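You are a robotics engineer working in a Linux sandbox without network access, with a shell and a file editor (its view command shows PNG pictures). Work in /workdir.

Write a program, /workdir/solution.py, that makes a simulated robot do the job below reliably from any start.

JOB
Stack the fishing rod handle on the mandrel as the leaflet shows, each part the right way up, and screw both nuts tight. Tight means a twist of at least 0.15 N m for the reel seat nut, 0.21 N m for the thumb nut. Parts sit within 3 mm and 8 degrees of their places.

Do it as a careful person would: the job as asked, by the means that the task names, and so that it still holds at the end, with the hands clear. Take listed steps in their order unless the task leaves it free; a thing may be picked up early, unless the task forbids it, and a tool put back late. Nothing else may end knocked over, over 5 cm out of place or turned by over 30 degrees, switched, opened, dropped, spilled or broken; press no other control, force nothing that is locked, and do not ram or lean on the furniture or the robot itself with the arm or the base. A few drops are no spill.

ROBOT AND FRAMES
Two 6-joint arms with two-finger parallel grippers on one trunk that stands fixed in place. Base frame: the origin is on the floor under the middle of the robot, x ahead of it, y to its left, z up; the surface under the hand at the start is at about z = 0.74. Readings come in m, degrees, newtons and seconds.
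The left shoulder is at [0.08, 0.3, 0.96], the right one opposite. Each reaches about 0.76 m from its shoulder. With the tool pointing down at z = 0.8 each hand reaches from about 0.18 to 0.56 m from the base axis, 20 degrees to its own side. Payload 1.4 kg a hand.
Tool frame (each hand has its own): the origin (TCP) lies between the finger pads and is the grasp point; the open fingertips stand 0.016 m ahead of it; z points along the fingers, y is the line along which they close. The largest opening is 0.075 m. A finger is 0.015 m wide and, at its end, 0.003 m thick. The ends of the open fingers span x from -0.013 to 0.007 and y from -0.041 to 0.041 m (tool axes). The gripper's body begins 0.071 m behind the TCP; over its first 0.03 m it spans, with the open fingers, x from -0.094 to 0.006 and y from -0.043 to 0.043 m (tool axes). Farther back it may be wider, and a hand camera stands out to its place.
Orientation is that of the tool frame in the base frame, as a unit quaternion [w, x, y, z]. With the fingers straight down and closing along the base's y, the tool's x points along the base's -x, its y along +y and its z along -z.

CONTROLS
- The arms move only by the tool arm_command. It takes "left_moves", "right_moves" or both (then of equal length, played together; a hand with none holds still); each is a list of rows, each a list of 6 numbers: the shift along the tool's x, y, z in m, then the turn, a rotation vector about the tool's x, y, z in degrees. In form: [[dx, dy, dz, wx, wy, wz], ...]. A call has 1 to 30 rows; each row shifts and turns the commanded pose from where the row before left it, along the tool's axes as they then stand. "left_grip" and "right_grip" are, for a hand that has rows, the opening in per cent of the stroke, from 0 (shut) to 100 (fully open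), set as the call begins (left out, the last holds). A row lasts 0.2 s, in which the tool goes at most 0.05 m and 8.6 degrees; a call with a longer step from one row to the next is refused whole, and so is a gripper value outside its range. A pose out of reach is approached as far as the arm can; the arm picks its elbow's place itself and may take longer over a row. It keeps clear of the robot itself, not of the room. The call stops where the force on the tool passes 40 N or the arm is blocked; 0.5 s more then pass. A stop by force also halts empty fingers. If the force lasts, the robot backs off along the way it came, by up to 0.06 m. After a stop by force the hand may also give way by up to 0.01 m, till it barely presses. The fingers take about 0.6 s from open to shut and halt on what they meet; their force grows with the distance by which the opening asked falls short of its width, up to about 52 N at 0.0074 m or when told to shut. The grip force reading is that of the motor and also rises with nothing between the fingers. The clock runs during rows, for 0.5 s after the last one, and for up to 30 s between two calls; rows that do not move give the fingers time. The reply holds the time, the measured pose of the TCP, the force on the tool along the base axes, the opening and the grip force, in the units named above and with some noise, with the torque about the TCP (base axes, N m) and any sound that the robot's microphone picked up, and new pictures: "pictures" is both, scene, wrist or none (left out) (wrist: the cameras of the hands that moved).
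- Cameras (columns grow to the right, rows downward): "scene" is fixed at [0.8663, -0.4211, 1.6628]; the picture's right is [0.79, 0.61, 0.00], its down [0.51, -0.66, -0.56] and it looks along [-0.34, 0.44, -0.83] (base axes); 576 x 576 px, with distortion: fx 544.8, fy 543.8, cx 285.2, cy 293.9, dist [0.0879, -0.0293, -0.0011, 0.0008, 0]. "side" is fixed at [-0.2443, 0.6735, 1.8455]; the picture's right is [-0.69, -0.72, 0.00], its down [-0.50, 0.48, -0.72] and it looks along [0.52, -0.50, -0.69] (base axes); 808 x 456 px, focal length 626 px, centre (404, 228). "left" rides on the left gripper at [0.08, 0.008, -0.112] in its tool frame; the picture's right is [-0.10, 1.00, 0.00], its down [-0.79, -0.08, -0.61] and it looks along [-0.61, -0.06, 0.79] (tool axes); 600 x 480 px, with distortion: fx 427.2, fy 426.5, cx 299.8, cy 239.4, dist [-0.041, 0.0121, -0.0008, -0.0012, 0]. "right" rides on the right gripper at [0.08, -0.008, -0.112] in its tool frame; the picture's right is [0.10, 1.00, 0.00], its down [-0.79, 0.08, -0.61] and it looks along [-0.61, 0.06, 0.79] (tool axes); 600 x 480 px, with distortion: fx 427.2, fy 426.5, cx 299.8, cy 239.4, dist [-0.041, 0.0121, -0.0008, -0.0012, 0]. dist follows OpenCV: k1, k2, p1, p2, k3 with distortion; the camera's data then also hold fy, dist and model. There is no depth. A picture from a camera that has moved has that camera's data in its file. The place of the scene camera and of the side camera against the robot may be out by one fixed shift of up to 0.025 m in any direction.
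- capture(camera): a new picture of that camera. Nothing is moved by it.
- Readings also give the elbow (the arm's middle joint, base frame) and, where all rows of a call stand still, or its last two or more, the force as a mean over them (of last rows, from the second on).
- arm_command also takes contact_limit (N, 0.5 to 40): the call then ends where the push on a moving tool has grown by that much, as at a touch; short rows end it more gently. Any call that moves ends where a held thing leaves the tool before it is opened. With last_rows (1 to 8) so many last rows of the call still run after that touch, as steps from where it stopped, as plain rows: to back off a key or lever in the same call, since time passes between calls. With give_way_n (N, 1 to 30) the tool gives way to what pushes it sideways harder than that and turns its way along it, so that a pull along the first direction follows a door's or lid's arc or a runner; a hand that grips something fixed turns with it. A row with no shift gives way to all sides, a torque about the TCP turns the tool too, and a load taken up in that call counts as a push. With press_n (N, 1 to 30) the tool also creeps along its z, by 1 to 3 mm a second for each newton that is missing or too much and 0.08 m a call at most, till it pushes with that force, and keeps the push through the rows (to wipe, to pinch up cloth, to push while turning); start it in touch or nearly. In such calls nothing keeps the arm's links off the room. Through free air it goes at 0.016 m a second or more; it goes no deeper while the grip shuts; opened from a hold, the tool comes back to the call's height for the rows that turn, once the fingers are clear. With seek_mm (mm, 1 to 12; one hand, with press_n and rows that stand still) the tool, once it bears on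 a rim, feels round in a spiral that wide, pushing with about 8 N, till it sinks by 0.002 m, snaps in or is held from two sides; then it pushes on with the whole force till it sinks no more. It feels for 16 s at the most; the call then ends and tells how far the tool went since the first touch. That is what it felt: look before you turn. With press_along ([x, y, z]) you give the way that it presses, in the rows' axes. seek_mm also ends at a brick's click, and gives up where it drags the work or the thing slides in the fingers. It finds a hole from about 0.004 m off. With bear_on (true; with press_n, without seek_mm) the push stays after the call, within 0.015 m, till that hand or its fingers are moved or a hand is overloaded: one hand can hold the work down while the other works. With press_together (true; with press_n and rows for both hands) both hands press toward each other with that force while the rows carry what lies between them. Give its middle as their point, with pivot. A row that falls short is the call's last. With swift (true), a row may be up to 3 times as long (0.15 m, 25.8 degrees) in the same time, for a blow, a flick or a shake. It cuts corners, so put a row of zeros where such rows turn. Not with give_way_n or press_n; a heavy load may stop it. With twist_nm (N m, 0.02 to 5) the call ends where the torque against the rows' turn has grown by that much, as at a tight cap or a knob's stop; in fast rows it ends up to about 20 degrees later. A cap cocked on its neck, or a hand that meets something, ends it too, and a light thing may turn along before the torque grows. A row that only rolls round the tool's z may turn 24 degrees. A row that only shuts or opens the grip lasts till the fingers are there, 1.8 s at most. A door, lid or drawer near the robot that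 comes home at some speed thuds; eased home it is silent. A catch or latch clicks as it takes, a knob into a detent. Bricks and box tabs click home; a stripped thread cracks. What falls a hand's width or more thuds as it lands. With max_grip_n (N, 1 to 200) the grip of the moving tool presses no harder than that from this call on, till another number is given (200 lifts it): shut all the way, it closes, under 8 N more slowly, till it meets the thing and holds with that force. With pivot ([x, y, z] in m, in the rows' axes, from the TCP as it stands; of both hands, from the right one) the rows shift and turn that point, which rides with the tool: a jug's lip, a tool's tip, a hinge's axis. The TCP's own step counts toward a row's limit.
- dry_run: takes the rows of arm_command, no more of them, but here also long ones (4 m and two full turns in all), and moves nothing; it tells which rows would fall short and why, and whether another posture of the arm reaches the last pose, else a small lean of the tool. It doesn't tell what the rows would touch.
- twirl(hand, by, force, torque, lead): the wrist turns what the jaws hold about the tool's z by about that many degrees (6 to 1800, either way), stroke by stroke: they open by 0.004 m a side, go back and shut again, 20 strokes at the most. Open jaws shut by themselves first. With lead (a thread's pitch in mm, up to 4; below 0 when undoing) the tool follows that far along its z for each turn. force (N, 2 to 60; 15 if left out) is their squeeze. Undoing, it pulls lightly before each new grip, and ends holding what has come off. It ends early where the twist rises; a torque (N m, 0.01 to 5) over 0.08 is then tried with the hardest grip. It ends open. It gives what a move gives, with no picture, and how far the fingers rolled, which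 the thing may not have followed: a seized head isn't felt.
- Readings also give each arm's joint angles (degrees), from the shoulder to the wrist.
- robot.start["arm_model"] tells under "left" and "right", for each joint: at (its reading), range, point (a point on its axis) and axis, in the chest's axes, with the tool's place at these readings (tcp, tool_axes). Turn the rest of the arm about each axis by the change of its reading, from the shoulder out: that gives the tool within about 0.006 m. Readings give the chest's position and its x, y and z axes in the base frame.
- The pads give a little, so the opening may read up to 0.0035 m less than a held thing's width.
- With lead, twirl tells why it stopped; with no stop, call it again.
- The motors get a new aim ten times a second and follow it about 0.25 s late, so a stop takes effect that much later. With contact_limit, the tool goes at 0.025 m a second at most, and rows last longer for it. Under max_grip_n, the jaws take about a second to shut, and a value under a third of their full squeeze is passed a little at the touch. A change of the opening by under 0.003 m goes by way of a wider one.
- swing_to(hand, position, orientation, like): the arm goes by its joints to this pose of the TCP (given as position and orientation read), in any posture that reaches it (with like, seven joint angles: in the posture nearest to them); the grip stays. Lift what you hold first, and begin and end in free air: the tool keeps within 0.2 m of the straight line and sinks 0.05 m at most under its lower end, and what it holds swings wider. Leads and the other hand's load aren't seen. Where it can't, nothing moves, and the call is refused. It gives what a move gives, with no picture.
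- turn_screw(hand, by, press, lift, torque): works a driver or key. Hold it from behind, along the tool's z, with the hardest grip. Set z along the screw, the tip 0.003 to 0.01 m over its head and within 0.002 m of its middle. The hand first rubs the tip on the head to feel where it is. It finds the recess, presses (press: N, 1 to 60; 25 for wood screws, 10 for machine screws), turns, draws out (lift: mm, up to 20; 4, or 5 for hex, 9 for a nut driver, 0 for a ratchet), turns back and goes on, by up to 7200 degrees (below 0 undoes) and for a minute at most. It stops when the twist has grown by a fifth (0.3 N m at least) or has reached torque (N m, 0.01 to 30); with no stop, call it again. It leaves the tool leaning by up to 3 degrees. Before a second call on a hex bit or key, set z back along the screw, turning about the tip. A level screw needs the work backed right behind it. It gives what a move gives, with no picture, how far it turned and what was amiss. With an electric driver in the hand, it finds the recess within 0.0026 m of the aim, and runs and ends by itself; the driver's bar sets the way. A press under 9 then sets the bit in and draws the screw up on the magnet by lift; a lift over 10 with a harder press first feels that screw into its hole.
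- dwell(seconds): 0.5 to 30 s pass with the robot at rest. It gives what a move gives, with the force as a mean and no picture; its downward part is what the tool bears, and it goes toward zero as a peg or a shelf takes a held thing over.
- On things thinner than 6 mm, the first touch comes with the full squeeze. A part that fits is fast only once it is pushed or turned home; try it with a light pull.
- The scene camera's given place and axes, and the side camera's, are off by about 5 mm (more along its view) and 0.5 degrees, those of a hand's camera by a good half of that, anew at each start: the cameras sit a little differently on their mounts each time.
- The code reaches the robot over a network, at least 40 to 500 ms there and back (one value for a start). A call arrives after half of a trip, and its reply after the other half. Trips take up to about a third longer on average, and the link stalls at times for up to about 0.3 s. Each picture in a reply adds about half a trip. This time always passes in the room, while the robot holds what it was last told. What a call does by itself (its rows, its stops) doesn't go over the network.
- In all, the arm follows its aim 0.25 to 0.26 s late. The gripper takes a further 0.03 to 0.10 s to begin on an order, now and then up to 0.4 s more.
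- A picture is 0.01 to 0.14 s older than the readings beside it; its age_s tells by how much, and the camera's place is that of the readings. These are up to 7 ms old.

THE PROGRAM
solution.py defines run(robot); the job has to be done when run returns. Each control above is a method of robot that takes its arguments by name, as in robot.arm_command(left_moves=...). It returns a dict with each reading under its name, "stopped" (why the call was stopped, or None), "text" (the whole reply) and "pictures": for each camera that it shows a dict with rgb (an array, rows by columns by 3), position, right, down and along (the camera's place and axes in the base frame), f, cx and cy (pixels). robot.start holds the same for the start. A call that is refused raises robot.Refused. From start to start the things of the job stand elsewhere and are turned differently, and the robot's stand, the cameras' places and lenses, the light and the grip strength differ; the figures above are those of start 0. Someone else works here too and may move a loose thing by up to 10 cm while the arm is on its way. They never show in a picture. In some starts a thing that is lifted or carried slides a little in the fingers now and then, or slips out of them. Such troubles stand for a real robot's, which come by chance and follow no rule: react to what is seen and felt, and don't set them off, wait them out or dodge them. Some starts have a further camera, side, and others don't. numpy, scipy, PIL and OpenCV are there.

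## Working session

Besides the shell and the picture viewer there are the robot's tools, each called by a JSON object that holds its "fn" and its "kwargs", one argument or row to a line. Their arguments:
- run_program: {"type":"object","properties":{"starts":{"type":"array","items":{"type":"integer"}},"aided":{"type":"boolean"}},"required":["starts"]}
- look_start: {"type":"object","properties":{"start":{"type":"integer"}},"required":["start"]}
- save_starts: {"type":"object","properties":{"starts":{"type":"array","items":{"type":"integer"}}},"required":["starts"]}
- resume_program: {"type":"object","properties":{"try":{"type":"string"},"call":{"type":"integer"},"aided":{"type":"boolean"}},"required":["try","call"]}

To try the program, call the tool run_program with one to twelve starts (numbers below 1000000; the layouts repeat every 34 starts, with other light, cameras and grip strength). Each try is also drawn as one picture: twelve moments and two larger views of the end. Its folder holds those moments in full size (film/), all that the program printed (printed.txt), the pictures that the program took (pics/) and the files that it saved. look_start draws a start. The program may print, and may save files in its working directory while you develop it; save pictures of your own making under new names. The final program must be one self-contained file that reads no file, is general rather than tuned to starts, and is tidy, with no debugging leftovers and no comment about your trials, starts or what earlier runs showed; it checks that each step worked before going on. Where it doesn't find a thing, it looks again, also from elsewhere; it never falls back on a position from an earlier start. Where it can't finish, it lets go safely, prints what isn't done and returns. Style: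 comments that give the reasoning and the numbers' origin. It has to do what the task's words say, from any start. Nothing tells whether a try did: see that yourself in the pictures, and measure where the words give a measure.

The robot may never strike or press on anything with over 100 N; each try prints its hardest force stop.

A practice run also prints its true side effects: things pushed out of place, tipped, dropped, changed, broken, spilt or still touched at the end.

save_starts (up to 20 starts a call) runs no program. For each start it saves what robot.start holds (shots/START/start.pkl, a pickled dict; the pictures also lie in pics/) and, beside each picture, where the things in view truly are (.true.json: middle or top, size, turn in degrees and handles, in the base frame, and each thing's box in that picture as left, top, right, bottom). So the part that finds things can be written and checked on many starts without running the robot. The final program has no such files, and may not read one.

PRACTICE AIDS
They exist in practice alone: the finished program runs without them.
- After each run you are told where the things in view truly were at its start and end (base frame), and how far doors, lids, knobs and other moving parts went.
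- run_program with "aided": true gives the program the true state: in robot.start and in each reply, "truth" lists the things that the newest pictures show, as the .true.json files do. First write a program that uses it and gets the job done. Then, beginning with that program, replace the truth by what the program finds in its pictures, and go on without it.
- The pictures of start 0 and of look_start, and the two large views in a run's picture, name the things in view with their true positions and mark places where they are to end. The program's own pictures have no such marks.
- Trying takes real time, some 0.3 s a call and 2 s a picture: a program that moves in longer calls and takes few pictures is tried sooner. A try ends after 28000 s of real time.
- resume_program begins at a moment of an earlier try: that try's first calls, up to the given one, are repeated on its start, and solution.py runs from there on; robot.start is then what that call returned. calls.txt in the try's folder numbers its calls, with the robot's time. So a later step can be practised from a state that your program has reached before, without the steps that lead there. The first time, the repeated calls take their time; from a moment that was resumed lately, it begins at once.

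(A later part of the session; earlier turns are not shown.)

View /tmp/a.png

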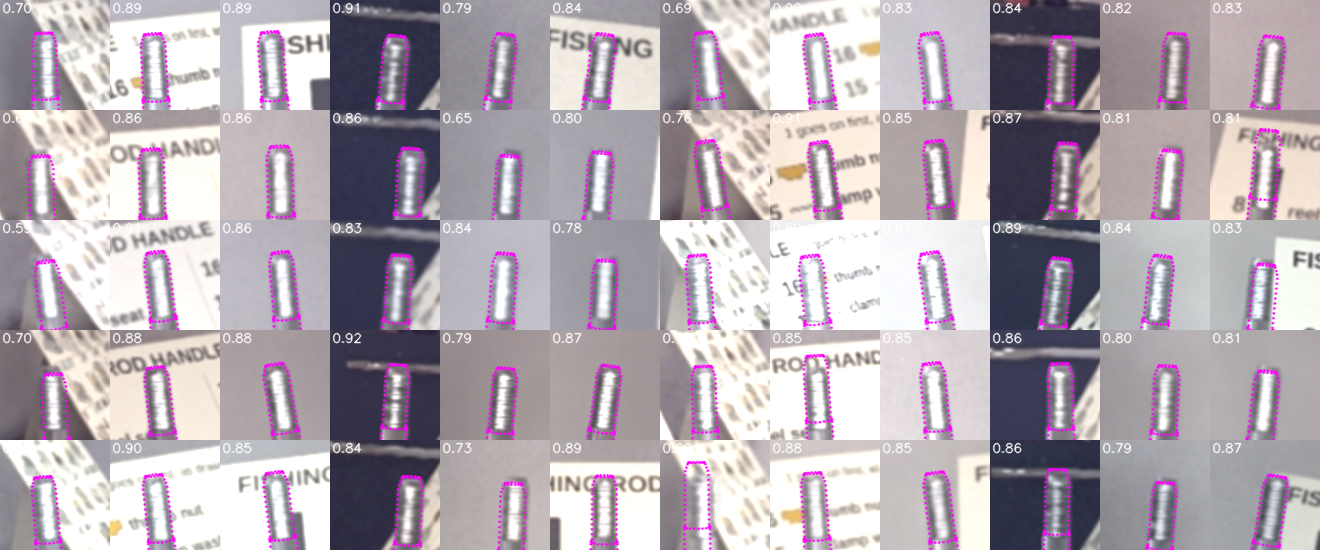

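```bash
cd /workdir && ls && ls src dev runs && wc -l src/* && cat src/a_head.py src/b_parts.py
```

```text
dev
pics
runs
shots
solution.py
src
start0
dev:
M.pkl
ba.py
ba2.py
ba3.py
c15_1.pkl
c15_10.pkl
c15_11.pkl
c15_12.pkl
c15_2.pkl
c15_4.pkl
c15_5.pkl
c15_6.pkl
c15_7.pkl
c15_9.pkl
cal0.pkl
cal1.py
cal2.py
cal3.pkl
cal3.py
cal4.pkl
cal8.pkl
cals.py
core.py
dbg.py
det.py
e1.py
e2.py
e3.py
e4.py
e5.py
e6.py
e7.py
e8.py
e9.py
fitfingers.py
g.py
kin.py
lib0.py
u.py

runs:
003_start5
004_start0
005_start0
006_start0
006_start3
006_start4
006_start8
007_start0
007_start8
008_start0
009_start8
010_start8
011_start8
012_start8
013_start0
014_start0
014_start3
014_start4
014_start8
015_start1
015_start10
015_start11
015_start12
015_start2
015_start4
015_start5
015_start6
015_start7
015_start9

src:
a_head.py
b_parts.py
c_view.py
d_kin.py
e_arm.py
f_find.py
g_cal.py
  204 src/a_head.py
   45 src/b_parts.py
  152 src/c_view.py
   92 src/d_kin.py
   39 src/e_arm.py
   86 src/f_find.py
  108 src/g_cal.py
  726 total
from copy import copy
from dataclasses import dataclass
from functools import lru_cache
from itertools import product

import cv2
import numpy as np
from scipy.optimize import linear_sum_assignment
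from scipy.spatial import ConvexHull
from scipy.spatial.transform import Rotation

MM = 0.001
UP = np.array([0.0, 0.0, 1.0])
TABLE_Z = 0.740
TRAY_Z = TABLE_Z + 9 * MM
STRIP_Z = TRAY_Z + 8 * MM
FLANGE_Z = 0.764
TIP_Z = 1.026
BENCH = ((0.22, 0.76), (-0.52, 0.56))


# ---------------------------------------------------------------- geometry

def pose(position=(0, 0, 0), turn=(0, 0, 0)):
    """4 x 4 pose from a position and a rotation vector in radians."""
    result = np.eye(4)
    result[:3, :3] = cv2.Rodrigues(np.array(turn, float))[0]
    result[:3, 3] = position
    return result


def inverse(frame):
    return np.linalg.inv(frame)


def apply(frame, points):
    return np.asarray(points) @ frame[:3, :3].T + frame[:3, 3]


def turn_of(rotation):
    return Rotation.from_matrix(rotation[:3, :3]).as_rotvec()


def moved(frame, shift=(0, 0, 0), turn=(0, 0, 0)):
    """The frame shifted, and turned about its own origin, in base axes."""
    result = pose(frame[:3, 3] + shift, turn)
    result[:3, :3] = result[:3, :3] @ frame[:3, :3]
    return result


def difference(goal, frame):
    """Shift and turn for which moved(frame, shift, turn) is the goal."""
    return goal[:3, 3] - frame[:3, 3], turn_of(goal[:3, :3] @ frame[:3, :3].T)


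def heading(yaw):
    return np.array([np.cos(np.radians(yaw)), np.sin(np.radians(yaw)), 0.0])


def tool_pose(position, yaw, tilt):
    """Fingers closing level, pointing along yaw, raised by tilt from straight down."""
    result = pose(position)
    result[:3, :3] = Rotation.from_euler("ZY", [yaw, 180 - tilt], degrees=True).as_matrix()
    return result


def unit(vectors):
    return vectors / (np.linalg.norm(vectors, axis=-1, keepdims=True) + 1e-12)


class Shape:
    """A turned body: (radius, height) corners from the foot up and a bore radius, in mm."""

    def __init__(self, corners, bore=0.0, rims=slice(None)):
        self.corners = np.array(corners, float) * MM
        self.bore = bore * MM
        self.rims = self.corners[rims]
        self.radius = self.corners[:, 0].max()
        self.height = self.corners[-1, 1]

    def radius_at(self, height):
        return np.interp(height, self.corners[:, 1], self.corners[:, 0], left=0, right=0)

    def hides(self, points, eye):
        """Which points the body covers for the eye (all in the body's frame)."""
        rays = unit(eye - points)
        nearest = -(points[:, :2] * rays[:, :2]).sum(1) / ((rays[:, :2] ** 2).sum(1) + 1e-9)
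        reach = np.clip(nearest[:, None] + np.linspace(-20, 20, 21) * MM,
                        MM, np.linalg.norm(eye - points, axis=1)[:, None])
        probes = points[:, None] + reach[..., None] * rays[:, None]
        inside = np.hypot(probes[..., 0], probes[..., 1]) < self.radius_at(probes[..., 2]) - 0.1 * MM
        return inside.any(1)

    def outline(self, eye, spacing=MM):
        """Points and tangents of the edges that show to an eye in the body's frame."""
        points, tangents = [], []
        rims = list(self.rims)
        if self.bore and not 0 < eye[2] < self.height:
            rims.append((self.bore, self.height if eye[2] > 0 else 0.0))
        for radius, height in rims:
            angle = np.linspace(0, 2 * np.pi, int(2 * np.pi * radius / spacing) + 4, endpoint=False)
            points.append(np.c_[radius * np.cos(angle), radius * np.sin(angle), 0 * angle + height])
            tangents.append(np.c_[-np.sin(angle), np.cos(angle), 0 * angle])
        for (r0, h0), (r1, h1) in zip(self.corners, self.corners[1:]):
            if h1 - h0 < MM:
                continue
            # A cone's flank turns away from the eye where this cosine is met.
            cosine = (r0 + (r1 - r0) / (h1 - h0) * (eye[2] - h0)) / np.hypot(*eye[:2])
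            if abs(cosine) >= 1:
                continue
            count = int((h1 - h0) / spacing) + 1
            share = (np.arange(count)[:, None] + 0.5) / count
            for angle in np.arctan2(eye[1], eye[0]) + np.arccos(cosine) * np.array([-1, 1]):
                outward = np.array([np.cos(angle), np.sin(angle), 0])
                low, high = r0 * outward + h0 * UP, r1 * outward + h1 * UP
                points.append(low + share * (high - low))
                tangents.append(np.tile(unit(high - low), (count, 1)))
        points, tangents = np.vstack(points), np.vstack(tangents)
        shown = ~self.hides(points, eye)
        return points[shown], tangents[shown]

    def surface(self, eye):
        """Points well inside the faces that show to the eye, for reading the colour."""
        facing = np.arctan2(eye[1], eye[0])
        heights = np.linspace(0.25, 0.75, 3) * self.height
        rings = [(self.radius_at(height), height, 1.0) for height in heights if self.height > 3 * MM]
        if not rings or eye[2] - self.height > 0.3 * np.hypot(*eye[:2]):
            rings += [((self.corners[-1, 0] + self.bore) / 2, self.height, arc) for arc in (2.4, 2.8)]
        return np.array([(radius * np.cos(angle), radius * np.sin(angle), height)
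                         for radius, height, arc in rings for angle in facing + np.linspace(-arc, arc, 9)])


class Block:
    """A wooden block, placed by the middle of its top face; length, width and height in mm."""

    def __init__(self, *size):
        self.size = np.array(size) * MM

    def outline(self, eye, spacing=MM):
        """The top face's edges, and the lower edge of each side that faces the eye."""
        corners = np.array([(1, 1, 0), (1, -1, 0), (-1, -1, 0), (-1, 1, 0)]) * self.size / 2
        points, tangents = [], []
        for start, end in zip(corners, np.roll(corners, 1, 0)):
            edge, middle = np.linspace(start, end, int(np.linalg.norm(end - start) / spacing)), (start + end) / 2
            for drop in (0, self.size[2]) if (eye - middle) @ middle > 0 else (0,):
                points.append(edge - drop * UP)
                tangents.append(np.tile(unit(end - start), (len(edge), 1)))
        return np.vstack(points), np.vstack(tangents)


class Fingers:
    """The outline of both fingertips as the hand's own camera sees it."""

    # Ends of each edge as (tool x, distance outside the pad's face, tool z) in mm:
    # the pad's far edge in two pieces, the tip, and the finger's back.
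    EDGES = np.array([[(-15.3, 0, 4), (-7.2, 0, 13)], [(-4, 0.15, 16), (3, 0.15, 16)],
                      [(5.5, 0.5, 16), (5.5, 2, 16)], [(6, 3.1, 13), (6.1, 6.9, -9)]]) * MM

    def __init__(self, gap):
        self.gap = gap

    def outline(self, eye, spacing=MM):
        points, tangents = [], []
        for sign in (-1, 1):
            for start, end in (self.EDGES + [0, self.gap / 2, 0]) * [1, sign, 1]:
                points.append(np.linspace(start, end, 12))
                tangents.append(np.tile(unit(end - start), (12, 1)))
        return np.vstack(points), np.vstack(tangents)


class Hand:
    """The gripper as convex pieces in the tool frame, for sight lines and clearance."""

    # Cross-sections of a finger: tool z, far end in x, thickness (mm).
    SECTIONS = [(16, -5, 3), (-9, -27, 7), (-28, -50, 12), (-46, -94, 24), (-71, -94, 24)]
    # Rail, motor, camera stalk and camera: their spans in tool x, y and z (mm).
    BLOCKS = [((-94, 6), (-43, 43), (-92, -66)), ((-73, -15), (-29, 29), (-200, -92)),
              ((-15, 75), (-13, 13), (-133, -123)), ((74, 97), (-19, 19), (-139, -120))]

    def __init__(self, gap):
        pieces = [[(x, sign * (gap / MM / 2 + y), z) for z, far, thick in pair for x in (far, 6) for y in (0, thick)]
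                  for pair in zip(self.SECTIONS, self.SECTIONS[1:]) for sign in (-1, 1)]
        pieces += [list(product(*spans)) for spans in self.BLOCKS]
        self.pieces = [np.array(piece) * MM for piece in pieces]
        self.faces = [np.unique(ConvexHull(piece).equations.round(6), axis=0) for piece in self.pieces]

    def distance(self, points):
        """How far each point is at least from the hand."""
        return np.min([(points @ faces[:, :3].T + faces[:, 3]).max(1) for faces in self.faces], axis=0)

    def hides(self, points, eye, margin=0.7 * MM):
        hidden = np.zeros(len(points), bool)
        for faces in self.faces[:-2]:
            outside = points @ faces[:, :3].T + faces[:, 3] - margin
            rate = (eye - points) @ faces[:, :3].T + 1e-12
            crossing = -outside / rate
            enter, leave = np.where(rate < 0, crossing, 0).max(1), np.where(rate > 0, crossing, 1).min(1)
            hidden |= enter < leave
        return hidden


@lru_cache(maxsize=None)
def hand_model(gap_mm):
    return Hand(gap_mm * MM)


# ------------------------------------------------------------------ the kit

@dataclass(eq=False)
class Part:
    name: str
    shape: Shape
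    colour: tuple
    level: float = TRAY_Z
    low: float = 3.0
    squeeze: float = 25.0


ROD_RADIUS = 3.8
MANDREL = Part("mandrel", Shape([(18, -1), (18, 0), (ROD_RADIUS, 0), (ROD_RADIUS, 30)], rims=[1]), (4.7, 0.05, 0.06), FLANGE_Z)
MANDREL_FOOT = Shape([(18, -1), (18, 0), (ROD_RADIUS, 0), (ROD_RADIUS, 240)], rims=[1])
MANDREL_TIP = Shape([(ROD_RADIUS, -55), (ROD_RADIUS, -19), (3.5, -19), (3.5, -3), (2.4, 0)], rims=[1, 4])
TIP_END = Shape([(3.5, -6), (3.5, -3), (2.4, 0)], rims=[2])
BEYOND_TIP = Shape([(3.5, 1), (3.5, 7)], rims=[])
BASE = Block(120, 90, 20)
BASE_Z = TABLE_Z + 20 * MM
STRIP = Block(40, 10, 8)

BURL = Shape([(14, 0), (14, 12.7)], 4.7)
CORK = Shape([(14, 0), (14, 25.4)], 4.7)
PARTS = [
    Part("butt cap", Shape([(11, 0), (14.5, 4), (14.5, 18)], 4.7), (4.2, 0.05, -0.17), low=4),
    Part("dark burl ring", BURL, (4.2, 0.31, -0.03)),
    Part("cork ring", CORK, (4.8, 0.20, 0.24), low=6),
    Part("green burl ring", BURL, (4.3, -0.35, 0.22)),
    Part("cork ring", CORK, (4.8, 0.20, 0.24), low=6),
    Part("red burl ring", BURL, (4.2, 0.66, -0.13)),
    Part("trim ring", Shape([(14, 0), (14, 8)], 4.7), (4.4, -0.16, -0.33), low=1.5),
    Part("reel seat", Shape([(12, 0), (12, 15), (8.3, 15), (8.3, 88)], 4.7), (4.1, 0.08, -0.17), low=32),
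    Part("wooden insert", Shape([(11, 0), (11, 38)], 9), (4.3, 0.26, 0.03), TABLE_Z, low=17),
    Part("sliding hood", Shape([(13.2, 0), (11.2, 13)], 9), (4.7, 0.15, 0.15), low=0.5, squeeze=7),
    Part("cushion ring", Shape([(11.9, 0), (11.9, 4)], 9), (5.1, 0.08, 0.10), STRIP_Z, low=-3),
    Part("reel seat nut", Shape([(12.2, 0), (12.2, 11)], 8.5), (4.2, 0.13, -0.08), low=1.5),
    Part("tapered foregrip", Shape([(13.5, 0), (9.3, 30)], 4.7), (4.7, 0.22, 0.23), low=1, squeeze=12),
    Part("winding check", Shape([(9.5, 0), (6.7, 9)], 4.7), (4.5, 0.28, 0.51), low=0.5, squeeze=6),
    Part("clamp washer", Shape([(11.5, 0), (11.5, 2)], 4.7), (4.8, 0.01, -0.05), STRIP_Z, low=-4),
    Part("thumb nut", Shape([(7.5, 0), (7.5, 5), (15, 5), (15, 14)], 4), (4.3, 0.13, 0.36), TABLE_Z),
]
SHAPES = {part.name: part.shape for part in PARTS}
```

```bash
cd /workdir && cat src/c_view.py src/d_kin.py src/e_arm.py
```

```text
# ------------------------------------------------------------------ seeing

class View:
    """One picture of a hand camera, with the readings that go with it."""

    def __init__(self, arm, picture, other=None):
        self.arm, self.reading = arm, arm.reading
        self.hands = [(hand, hand.reading) for hand in (arm, other) if hand]
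        self.focal = np.array([picture["f"], picture.get("fy", picture["f"])])
        self.centre = np.array([picture["cx"], picture["cy"]])
        self.lens = np.array(picture.get("dist", np.zeros(5)), float)
        given = pose(picture["position"])
        axes = np.array([picture["right"], picture["down"], picture["along"]]).T
        given[:3, :3] = Rotation.from_matrix(axes).as_matrix()
        self.in_tool = inverse(self.reading.pose) @ given
        self.nudge = np.zeros(3)
        matrix = np.diag([*self.focal, 1.0])
        matrix[:2, 2] = self.centre
        rgb = np.asarray(picture["rgb"], np.float32)
        maps = cv2.initUndistortRectifyMap(matrix, self.lens, None, matrix, rgb.shape[1::-1], cv2.CV_32FC1)
        rgb = cv2.remap(rgb, *maps, cv2.INTER_LINEAR, borderMode=cv2.BORDER_REPLICATE)
        self.rgb = cv2.GaussianBlur(rgb, (0, 0), 0.7)
        # Gradients relative to the local brightness: black parts get edges too.
        level = cv2.GaussianBlur(rgb.mean(2), (0, 0), 4)[..., None] + 30
        self.slopes = [cv2.Sobel(self.rgb, cv2.CV_32F, 1 - k, k, scale=1 / 8) / level for k in (0, 1)]

    def tool(self):
        return self.arm.true_pose(self.reading)

    def camera(self):
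        mount = self.arm.errors[6:12]
        return moved(self.tool() @ moved(self.in_tool, mount[:3], mount[3:]), self.nudge)

    def pixels(self, points):
        """Pixels of points given in the camera's frame."""
        return points[..., :2] / np.maximum(points[..., 2:], 0.01) * self.focal + self.centre

    def contains(self, pixels, margin=3):
        return ((pixels > margin) & (pixels < np.array(self.rgb.shape[1::-1]) - 1 - margin)).all(-1)

    def shows(self, points):
        """Which points (base frame) are in the picture and not behind a hand."""
        camera = self.camera()
        shown = self.contains(self.pixels(apply(inverse(camera), points)))
        for arm, reading in self.hands:
            into = inverse(moved(arm.true_pose(reading), self.nudge * (arm is self.arm)))
            hand = hand_model(round(reading.gap / MM))
            shown &= ~hand.hides(apply(into, points), apply(into, camera[:3, 3]))
        return shown

    def sample(self, image, pixels):
        return cv2.remap(image, pixels.astype(np.float32), None, cv2.INTER_LINEAR)

    def normals(self, points, tangents):
        along = unit(tangents[..., :2] - points[..., :2] / points[..., 2:] * tangents[..., 2:])
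        return np.stack([-along[..., 1], along[..., 0]], -1)

    def edges(self, pixels, normals):
        """Colour contrast across the normals, less where the edge runs another way."""
        gx, gy = (self.sample(slope, pixels) for slope in self.slopes)
        normals = normals.astype(np.float32)
        across = ((gx * normals[..., :1] + gy * normals[..., 1:]) ** 2).sum(-1)
        return np.sqrt(across) * (across / ((gx ** 2 + gy ** 2).sum(-1) + 1e-9)) ** 2


FAINT = 0.02


def clarity(contrast):
    """0 to 1: a faint true edge counts nearly as much as a glint."""
    return contrast ** 2 / (contrast ** 2 + FAINT ** 2)


def seen_outline(view, shape, frame, spacing=MM):
    """The outline's points and tangents in the camera's frame, and the share of it that shows."""
    camera = view.camera()
    points, tangents = shape.outline(apply(inverse(frame), camera[:3, 3]), spacing)
    shown = np.ones(len(points), bool) if isinstance(shape, Fingers) else view.shows(apply(frame, points))
    into = inverse(camera) @ frame
    return apply(into, points[shown]), tangents[shown] @ into[:3, :3].T, shown.mean()


def shift_scores(view, shape, frame, shifts, spacing=2 * MM):
    """How much of the outline lies on edges for each shift of the frame, and the share that shows."""
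    points, tangents, share = seen_outline(view, shape, frame, spacing)
    if not len(points):
        return np.zeros(len(shifts)), 0.0
    points = (points + (shifts @ view.camera()[:3, :3])[:, None]).astype(np.float32)
    return clarity(view.edges(view.pixels(points), view.normals(points, tangents))).mean(1), share


def colour_of(view, shape, frame):
    """Log brightness and two log colour ratios of the body's faces, or None where they are hidden."""
    camera = view.camera()
    points = apply(frame, shape.surface(apply(inverse(frame), camera[:3, 3])))
    points = points[view.shows(points)]
    if len(points) < 5:
        return None
    red, green, blue = np.log(view.sample(view.rgb, view.pixels(apply(inverse(camera), points))[None])[0].T + 10)
    return np.median([(red + green + blue) / 3, red - green, green - blue], axis=1)


def lattice(*spans):
    """All sums of the given (direction, reach, step) ranges."""
    shifts = np.zeros((1, 3))
    for direction, reach, step in spans:
        count = int(round(reach / step))
        line = np.arange(-count, count + 1)[:, None] * step * np.asarray(direction)
        shifts = (shifts[:, None] + line).reshape(-1, 3)
    return shifts


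@dataclass
class Fit:
    frame: np.ndarray
    score: float
    covariance: np.ndarray


def fit(views, shape, frame, spread, reaches=(4, 3, 2, 2, 2)):
    """Pulls the outline onto the nearest edges; spread is the prior of shift and turn."""
    start, spread = frame, np.maximum(spread, 1e-7)
    for reach in reaches:
        matrix = np.diag(spread ** -2.0)
        vector = matrix @ np.concatenate(difference(start, frame))
        scores = []
        for view in views:
            points, tangents, _ = seen_outline(view, shape, frame)
            if len(points) < 8:
                continue
            camera = view.camera()
            pixels, normals = view.pixels(points), view.normals(points, tangents)
            steps = np.arange(-reach - 0.5, reach + 0.6, 0.5)
            contrast = view.edges(pixels[:, None] + steps[:, None] * normals[:, None], normals[:, None])
            scores.append(clarity(contrast[:, len(steps) // 2]))
            contrast = cv2.GaussianBlur(contrast, (3, 1), 0)
            left, middle, right = contrast[:, :-2], contrast[:, 1:-1], contrast[:, 2:]
            merit = np.sqrt(middle) * (middle >= left) * (middle >= right) * np.exp(-(steps[1:-1] / reach) ** 2)
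            best = np.arange(len(points)), merit.argmax(1)
            bend = 2 * middle[best] - left[best] - right[best]
            miss = steps[1:-1][best[1]] + 0.25 * (right[best] - left[best]) / np.maximum(bend, 1e-9)
            weight = (merit[best] > 0) * clarity(middle[best]) / (1 + (miss / (0.4 * reach)) ** 2)
            slope = np.c_[normals, -(normals * points[:, :2]).sum(1) / points[:, 2]]
            slope = (slope * view.focal[0] / points[:, 2:]) @ camera[:3, :3].T
            slope = np.c_[slope, np.cross(apply(camera, points) - frame[:3, 3], slope)]
            matrix += slope.T @ (slope * weight[:, None])
            vector += slope.T @ (weight * miss)
        step = np.linalg.solve(matrix, vector)
        frame = moved(frame, step[:3], step[3:])
    return Fit(frame, np.concatenate(scores).mean() if scores else 0.0, np.linalg.inv(matrix))


# -------------------------------------------------------------------- arms

@dataclass(eq=False)
class Reading:
    pose: np.ndarray
    joints: np.ndarray
    gap: float
    force: np.ndarray
    torque: np.ndarray


class Linkage:
    """An arm's joints, and the errors between what is read and what is true."""

    JOINTS = [0, 1, 3, 4, 5, 6]  # the third of the seven readings is a dummy
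    STIFFNESS = np.array([300, 400, 250, 14, 14, 14])  # N m per radian, from load against lag

    def __init__(self, start, side):
        model = start["arm_model"][side]
        chest = pose(start["chest position"])
        chest[:3, :3] = np.array(start["chest axes"]).T
        self.side = side
        self.rest = np.radians(model["at"])[self.JOINTS]
        self.limits = np.radians(model["range"])[self.JOINTS]
        self.points = apply(chest, np.array(model["point"])[self.JOINTS])
        self.axes = unit(np.array(model["axis"])[self.JOINTS] @ chest[:3, :3].T)
        self.rest_pose = chest @ pose(model["tcp"], turn_of(np.array(model["tool_axes"]).T))
        self.set_errors(np.zeros(15))
        self.read(start)

    def set_errors(self, errors):
        """Six joint zeros, the camera mount's shift and turn, the TCP's shift at the start."""
        self.errors, self.known = errors, {}
        self.base = pose(self.rest_pose[:3, 3] + errors[12:] - self.chain(self.rest + errors[:6])[0][:3, 3])

    def read(self, reply):
        def value(name):
            return np.array(reply[f"{self.side}_{name}"], float)
        turn = Rotation.from_quat(np.roll(value("orientation"), -1)).as_rotvec()
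        self.reading = Reading(pose(value("position"), turn), np.radians(value("joint angles"))[self.JOINTS],
                               float(value("finger_gap")), value("contact_force"), value("torque"))

    def chain(self, joints):
        """The tool's pose and each joint's point and axis."""
        frame, points, axes = np.eye(4), [], []
        for point, axis, angle in zip(self.points, self.axes, joints - self.rest):
            points.append(apply(frame, point))
            axes.append(frame[:3, :3] @ axis)
            link = pose(turn=axis * angle)
            link[:3, 3] = point - link[:3, :3] @ point
            frame = frame @ link
        return frame @ self.rest_pose, np.array(points), np.array(axes)

    def solve(self, goal):
        """Joint angles for a pose, and whether they meet it."""
        joints = self.rest.copy()
        for _ in range(40):
            frame, points, axes = self.chain(joints)
            shift, turn = difference(goal, frame)
            miss = np.r_[shift, 0.2 * turn]  # a radian weighs as 0.2 m, the hand's length
            if np.linalg.norm(miss) < 0.05 * MM:
                return joints, True
            slope = np.r_[np.cross(axes, frame[:3, 3] - points).T, 0.2 * axes.T]
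            step = np.linalg.solve(slope.T @ slope + 1e-4 * np.eye(6), slope.T @ miss)
            joints = np.clip(joints + step * min(1, 0.4 / abs(step).max()), *self.limits.T)
        return joints, False

    def true_pose(self, reading=None):
        reading = reading or self.reading
        if reading not in self.known:
            change = self.chain(reading.joints + self.errors[:6])[0] @ inverse(self.chain(reading.joints)[0])
            self.known[reading] = self.base @ change @ reading.pose
        return self.known[reading]

    def as_read(self, goal):
        """The reading at which the tool truly stands at the goal."""
        goal = inverse(self.base) @ goal
        joints = self.solve(goal)[0]
        return self.chain(joints - self.errors[:6])[0] @ inverse(self.chain(joints)[0]) @ goal

    def pushing(self, frame, force, torque=(0, 0, 0)):
        """The aim with which the tool, held at frame, exerts just this force and torque."""
        at, points, axes = self.chain(self.solve(frame)[0])
        slope = np.r_[np.cross(axes, at[:3, 3] - points).T, axes.T]
        give = slope @ (slope.T @ np.r_[force, torque] / self.STIFFNESS)
        return moved(frame, give[:3], give[3:])

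    def bearing(self, position):
        away = np.asarray(position) - self.points[0]
        return np.degrees(np.arctan2(away[1], away[0]))


class Arm(Linkage):
    """Moves one arm through poses given in the true base frame."""

    def __init__(self, robot, side):
        super().__init__(robot.start, side)
        self.robot = robot
        self.aim = self.reading.pose

    def rows_to(self, goal, step, turn_step):
        """Rows along the straight line from the present aim to a goal as read."""
        shift, turn = difference(goal, self.aim)
        count = int(max(np.linalg.norm(shift) / step, np.degrees(np.linalg.norm(turn)) / turn_step)) + 1
        origin, rows = self.aim, []
        for share in np.arange(1, count + 1) / count:
            change = inverse(self.aim) @ moved(origin, share * shift, share * turn)
            # The robot rounds each row; rounding here too keeps the aim from drifting.
            row = np.r_[change[:3, 3].round(4), np.degrees(turn_of(change)).round(1)]
            self.aim = self.aim @ pose(row[:3], np.radians(row[3:]))
            rows.append(row.tolist())
        return rows

    def play(self, rows, gap=None, **options):
        if gap is not None:
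            options[f"{self.side}_grip"] = float(np.clip(100 * gap / 0.075, 0, 100))
        pictures = options.pop("pictures", "none")
        for first in range(0, len(rows), 30):
            options[f"{self.side}_moves"] = rows[first:first + 30]
            reply = self.robot.arm_command(pictures=pictures if first + 30 >= len(rows) else "none", **options)
            self.read(reply)
            if reply["stopped"]:
                self.aim = self.reading.pose
                break
        return reply

    def move(self, *goals, step=45 * MM, turn_step=8.0, rest=0, **options):
        rows = [row for goal in goals for row in self.rows_to(self.as_read(goal), step, turn_step)]
        return self.play(rows + [[0.0] * 6] * rest, **options)
```

```bash
cd /workdir && cat src/f_find.py src/g_cal.py dev/det.py dev/core.py
```

```text
# ------------------------------------------------------------ finding parts

RIM_Z = TRAY_Z + 13 * MM  # the middling height of a part's top rim


def rims(view, count=40):
    """Middles of level circles, found in the picture redrawn as a plan at RIM_Z."""
    camera = view.camera()
    axes = [np.arange(max(low, at - 0.45), min(high, at + 0.45), MM) for at, (low, high) in zip(camera[:2, 3], BENCH)]
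    plan = np.stack(np.meshgrid(*axes, [RIM_Z]), -1)[:, :, 0]
    pixels = view.pixels(apply(inverse(camera), plan))
    image = np.log(view.sample(view.rgb, pixels) + 30)
    gx, gy = (cv2.Sobel(image, cv2.CV_32F, 1 - k, k, scale=1 / 8) for k in (0, 1))
    power = (gx ** 2 + gy ** 2).sum(2)
    weight = view.contains(pixels) / (power + FAINT ** 2)
    # Edge directions as doubled angles, so that dark on light counts as light on dark.
    doubled = [(gx ** 2 - gy ** 2).sum(2) * weight, 2 * (gx * gy).sum(2) * weight]
    y, x = np.mgrid[-21:22, -21:22]
    answers = []
    for radius in np.geomspace(4.5, 19, 16):
        ring = np.exp(-(np.hypot(x, y) - radius) ** 2 / 0.7)
        answers.append(sum(cv2.filter2D(field, -1, ring / ring.sum() * wave(2 * np.arctan2(y, x)))
                           for field, wave in zip(doubled, (np.cos, np.sin))))
    answer = np.max(answers, axis=0)
    peaks = (answer == cv2.dilate(answer, np.ones((11, 11)))) & (answer > 0.35)
    places = plan[peaks][np.argsort(-answer[peaks])]
    return places[view.shows(places)][:count]


def along_ray(view, point, z):
    """Where the line of sight through the point is at the height z."""
    eye = view.camera()[:3, 3]
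    return eye + (point - eye) * (z - eye[2]) / (point[2] - eye[2])


def sight_axes(view, point):
    """Unit vectors across, up and along the line of sight."""
    along = unit(point - view.camera()[:3, 3])
    across = unit(np.cross(along, UP))
    return across, np.cross(across, along), along


def find_mount(views):
    """The camera's true seat on the gripper, from where the fingertips show."""
    found = []
    for view in views:
        tool, camera, fingers = view.tool(), view.camera(), Fingers(view.reading.gap)
        right, down, along = camera[:3, :3].T
        shifts = lattice((right, 8 * MM, 0.7 * MM), (down, 8 * MM, 0.7 * MM), (along, 10 * MM, 2 * MM))
        best = shifts[shift_scores(view, fingers, tool, shifts)[0].argmax()]
        seen = fit([view], fingers, moved(tool, best), [4 * MM] * 3 + [0.005] * 3)
        found.append(np.concatenate(difference(inverse(seen.frame) @ camera, view.in_tool)))
    return np.median(found, axis=0)


def joint_scores(views, shape, frame, shifts, spacing=2 * MM):
    """shift_scores over several views, each counted by how much of the outline it shows."""
    scores, shares = zip(*(shift_scores(view, shape, frame, shifts, spacing) for view in views))
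    return np.dot(shares, scores) / (sum(shares) + 1e-9)


def find_tip(view, place, reach):
    """The mandrel's tip near a place: where the rod's flanks end in a chamfer."""
    across, up, along = sight_axes(view, place)
    shifts = lattice((across, reach, 0.25 * MM), (UP, reach, 0.25 * MM))
    flanks, end, beyond = (shift_scores(view, shape, pose(place), shifts, MM)[0]
                           for shape in (MANDREL_TIP, TIP_END, BEYOND_TIP))
    merit = 2 * flanks + end - 0.5 * beyond - 0.15 * (np.linalg.norm(shifts, axis=1) / reach) ** 2
    return fit([view], MANDREL_TIP, pose(place + shifts[merit.argmax()]), [0.7 * MM] * 3 + [0.005] * 3, (2, 1.5, 1.5))


def find_foot(view, place, reach):
    """The mandrel's flange and rod near a place."""
    across, up, along = sight_axes(view, place)
    shifts = lattice((across, reach, 0.5 * MM), (up, reach, 0.5 * MM))
    best = shifts[shift_scores(view, MANDREL.shape, pose(place), shifts)[0].argmax()]
    return fit([view], MANDREL_FOOT, pose(place + best), [2 * MM] * 3 + [0.01] * 3)


def block_yaw(views, block, place):
    """The direction of a block's long side, from -90 to 90 degrees."""
    def score(yaw):
        return joint_scores(views, block, pose(place, np.radians(yaw) * UP), np.zeros((1, 3)))[0]
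    return max(range(-90, 90, 3), key=score)


# -------------------------------------------------------------- calibration

class Sighting:
    """Where a thing showed in one view, kept relative to the camera."""

    def __init__(self, view, part, seen, above=0.0, plumb=False):
        self.view, self.part, self.above, self.score = view, part, above, seen.score
        self.relative = inverse(view.camera()) @ seen.frame
        ray = seen.frame[:3, 3] - view.camera()[:3, 3]
        covariance = seen.covariance.copy()
        covariance[:3, :3] += (0.003 ** 2 * ray @ ray) * np.eye(3) + 0.03 ** 2 * np.outer(ray, ray)
        covariance[3:, 3:] += (0.003 if plumb else 0.3) ** 2 * np.eye(3)
        self.whitening = np.linalg.inv(np.linalg.cholesky(covariance))

    def frame(self):
        return moved(self.view.camera() @ self.relative, -self.above * UP)


ERROR_SPREAD = np.r_[np.radians([0.7, 1.5, 1.0, 3.0, 1.5, 3.0]), [0.3 * MM] * 3, [0.002] * 3, [4 * MM] * 3]


def calibrate(arms, sightings):
    """Adjusts the arms' errors and the things' places till all sightings agree; returns the places."""
    parts = list(dict.fromkeys(sighting.part for sighting in sightings))
    owner = np.array([parts.index(sighting.part) for sighting in sightings])
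    whitening = np.array([sighting.whitening for sighting in sightings])

    def seen_with(errors):
        for arm, own in zip(arms, errors.reshape(2, -1)):
            arm.set_errors(own)
        frames = np.array([sighting.frame() for sighting in sightings])
        return np.c_[frames[:, :3, 3], Rotation.from_matrix(frames[:, :3, :3]).as_rotvec()]

    errors = np.concatenate([arm.errors for arm in arms])
    places = np.array([np.median(seen_with(errors)[owner == k, :3], axis=0) for k in range(len(parts))])
    places[:, 2] = [part.level for part in parts]
    expected = np.concatenate([np.r_[np.zeros(6), arm.mount, np.zeros(3)] for arm in arms] + list(places))
    firmness = np.concatenate([ERROR_SPREAD] * 2 + [[1.0, 1.0, 0.4 * MM]] * len(parts)) ** -2.0
    by_place = -np.einsum("np,ij->nipj", np.eye(len(parts))[owner], np.eye(6, 3)).reshape(len(owner), 6, -1)
    for tolerances in ((30, 15, 8, 5), (5, 3, 3), (2, 2, 2)):
        slope = np.stack([seen_with(errors + step) for step in np.eye(30) * 1e-5], -1)
        seen = seen_with(errors)
        slope = whitening @ np.concatenate([(slope - seen[..., None]) / 1e-5, by_place], -1)
        miss = np.einsum("nij,nj->ni", whitening, seen - np.c_[places[owner], 0 * places[owner]])
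        step = np.zeros(len(expected))
        for tolerance in tolerances:
            weight = 1 / (1 + ((miss + slope @ step) ** 2).sum(1) / tolerance ** 2)
            matrix = np.einsum("n,nij,nik->jk", weight, slope, slope) + np.diag(firmness)
            pull = firmness * (expected - np.r_[errors, places.ravel()])
            step = np.linalg.solve(matrix, pull - np.einsum("n,nij,ni->j", weight, slope, miss))
        errors, places = errors + step[:30], places + step[30:].reshape(-1, 3)
    seen_with(errors)
    return dict(zip(parts, places)), weight


COLOUR_SPREAD = np.array([0.3, 0.08, 0.08])


def colour_fault(view, part, frame):
    """0 for the part's own colour, 1 at the edge of what light and camera make of it."""
    colour = colour_of(view, part.shape, frame)
    if colour is None:
        return 0.5
    spread = COLOUR_SPREAD + 0.15 * np.abs(part.colour) * [0, 1, 1]
    return (((colour - part.colour) / spread) ** 2).sum() / 9


def detect(view, parts, level=None):
    """Sightings of everything in the view that looks like one of the parts, standing upright."""
    sightings = []
    for rim, part in product(rims(view), {part.name: part for part in parts}.values()):
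        for height in set(part.shape.rims[-2:, 1]):
            frame = pose(along_ray(view, rim, (level or part.level) + height) - height * UP)
            if colour_fault(view, part, frame) > 1.5:
                continue
            across, up, along = sight_axes(view, rim)
            shifts = lattice((across, 1.5 * MM, 0.5 * MM), (up, 1.5 * MM, 0.5 * MM), (along, 15 * MM, 15 * MM))
            scores, share = shift_scores(view, part.shape, frame, shifts)
            if share < 0.75 or scores.max() < 0.6:
                continue
            seen = fit([view], part.shape, moved(frame, shifts[scores.argmax()]), [5 * MM] * 3 + [0.02] * 3)
            seen.score -= 0.25 * colour_fault(view, part, seen.frame)
            if seen.score > 0.6:
                sightings.append(Sighting(view, part, seen))
    return sightings


def assign(sightings, parts):
    """Gives each part the place where most speaks for it; returns the sightings that agree."""
    places, best = [], {}
    for sighting in sorted(sightings, key=lambda sighting: -sighting.score):
        at = along_ray(sighting.view, sighting.frame()[:3, 3], sighting.part.level)[:2]
        near = [k for k, place in enumerate(places) if np.linalg.norm(place - at) < 14 * MM]
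        if not near:
            places.append(at)
        key = near[0] if near else len(places) - 1, sighting.part.name
        best.setdefault(key, {}).setdefault(sighting.view, sighting)
    evidence = np.array([[sum((sighting.score - 0.6) ** 2 for sighting in best.get((k, part.name), {}).values())
                          for part in parts] for k in range(len(places))]).reshape(len(places), len(parts))
    agreed = []
    for k, p in zip(*linear_sum_assignment(-evidence)):
        if evidence[k, p] > 0.2 ** 2:
            for sighting in best[k, parts[p].name].values():
                agreed.append(copy(sighting))
                agreed[-1].part = parts[p]
    return agreed
import sys,time; sys.path.insert(0,'/workdir/dev')
from core import *
cv2.setNumThreads(1); np.set_printoptions(precision=1)
for s in map(int,sys.argv[1:]):
    A,V=load15(s); T=truefeet(s); V=[v for v in V if v.i%14<8]; t=time.time(); arms=list(A.values())
    for a in arms:
        a.mount=find_mount([v for v in V if v.arm is a]); a.set_errors(np.r_[[0]*6,a.mount,[0]*3])
    K=PARTS+[MANDREL]; D=[detect(v,K) for v in V]
    S=[x for d in D for x in assign(d,K) if x.part.name!='cork ring']
    bad=[x.part.name for x in S if np.linalg.norm(x.frame()[:3,3]-T[x.part])>.04]
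    P,w=calibrate(arms,S); n1=len(S)
    S=assign(sum(D,[]),K); P,w=calibrate(arms,S)
    E=np.array([P[p]-T[p] for p in P])*1e3
    print(s,sum(map(len,D)),n1,len(bad),len(S),len(P),np.median(E,0),abs(E-np.median(E,0)).max(0),(w<.2).sum(),'min views',min((sum(x.part is p for x in S),p.name) for p in K),round(time.time()-t),set(bad),flush=True)
import sys; sys.path.insert(0,'/workdir/dev')
from u import *
for _f in ['a_head','b_parts','c_view','d_kin','f_find','g_cal']: exec(compile(open(f'/workdir/src/{_f}.py').read(),_f,'exec'))
def draw(view,items,half=None,size=300,centre=None,gain=1.3):
    U=[view.pixels(seen_outline(view,*it[:2],1.5*MM,*it[2:])[0]) for it in items]
    u=U[0][view.contains(U[0])]
    if not len(u): u=np.array([[0,0],[600,480.]])
    c=(u.min(0)+u.max(0))/2 if centre is None else np.array(centre); half=half or (u.max(0)-u.min(0)).max()*0.7
    k=size/2/half; A=np.array([[-k,0,size/2+k*c[0]],[0,-k,size/2+k*c[1]]])
    im=np.clip(cv2.warpAffine(view.rgb,A,(size,size),flags=cv2.INTER_CUBIC)*gain,0,255).astype(np.uint8)
    for u,col in zip(U,[(255,0,255),(0,255,255),(255,255,0)]*9):
        for p in u@A[:,:2].T+A[:,2]:
            if abs(p).max()<5000: cv2.circle(im,(int(p[0]*16),int(p[1]*16)),10,col,-1,cv2.LINE_AA,4)
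    return im
def label(im,t): cv2.putText(im,t,(2,12),0,0.42,(255,255,255),1,cv2.LINE_AA); return im
def load6(s):
    d=f'/workdir/runs/006_start{s}'
    LOG=pickle.load(open(d+'/log.pkl','rb')); st=pickle.load(open(d+'/start.pkl','rb'))
    A={k:Linkage(st,k) for k in('left','right')}; V=[View(A[k],st['pictures'][k]) for k in A]
    for _,k,_,_,r in LOG: A[k].read(r); V.append(View(A[k],r['pictures'][k]))
    E,S=pickle.load(open(f'/workdir/dev/cal{s}.pkl','rb'))
    for a,e in zip(A.values(),E): a.set_errors(e)
    return A,V,S
def readlog(d):
    d=glob.glob(f'/workdir/runs/{d}')[0]; f=open(d+'/log.pkl','rb'); L=[]
    while True:
        try: L.append(pickle.load(f))
        except EOFError: return L
def pic(r,c): p=dict(r['pictures'][c]); p['rgb']=cv2.imdecode(p['rgb'],1); return p

def load15(s):
    L=readlog(f'015_start{s}'); A={k:Linkage(L[0][2],k) for k in('left','right')}; V=[]
    for i,(n,kw,r) in enumerate(L):
        for a in A.values(): a.read(r)
        for c in r['pictures']:
            if c in A: V.append(View(A[c],pic(r,c))); V[-1].i=i
    return A,V
S15=[1,2,4,5,6,7,9,10,11,12]
def truefeet(s):
    TR=sorted(truth(s),key=lambda t:t['centre'][1]); o={}
    for p in PARTS:
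        t=[t for t in TR if t['name']==p.name][0]; TR.remove(t); o[p]=np.array([*t['centre'][:2],p.level])
    o[MANDREL]=np.array([.5,.06,FLANGE_Z]); return o
def cal15(s):
    A,V=load15(s); E,P=pickle.load(open(f'/workdir/dev/c15_{s}.pkl','rb'))
    for a,e in zip(A.values(),E): a.set_errors(e); a.mount=e[6:12]
    return A,V,dict(zip(PARTS+[MANDREL],P))
```

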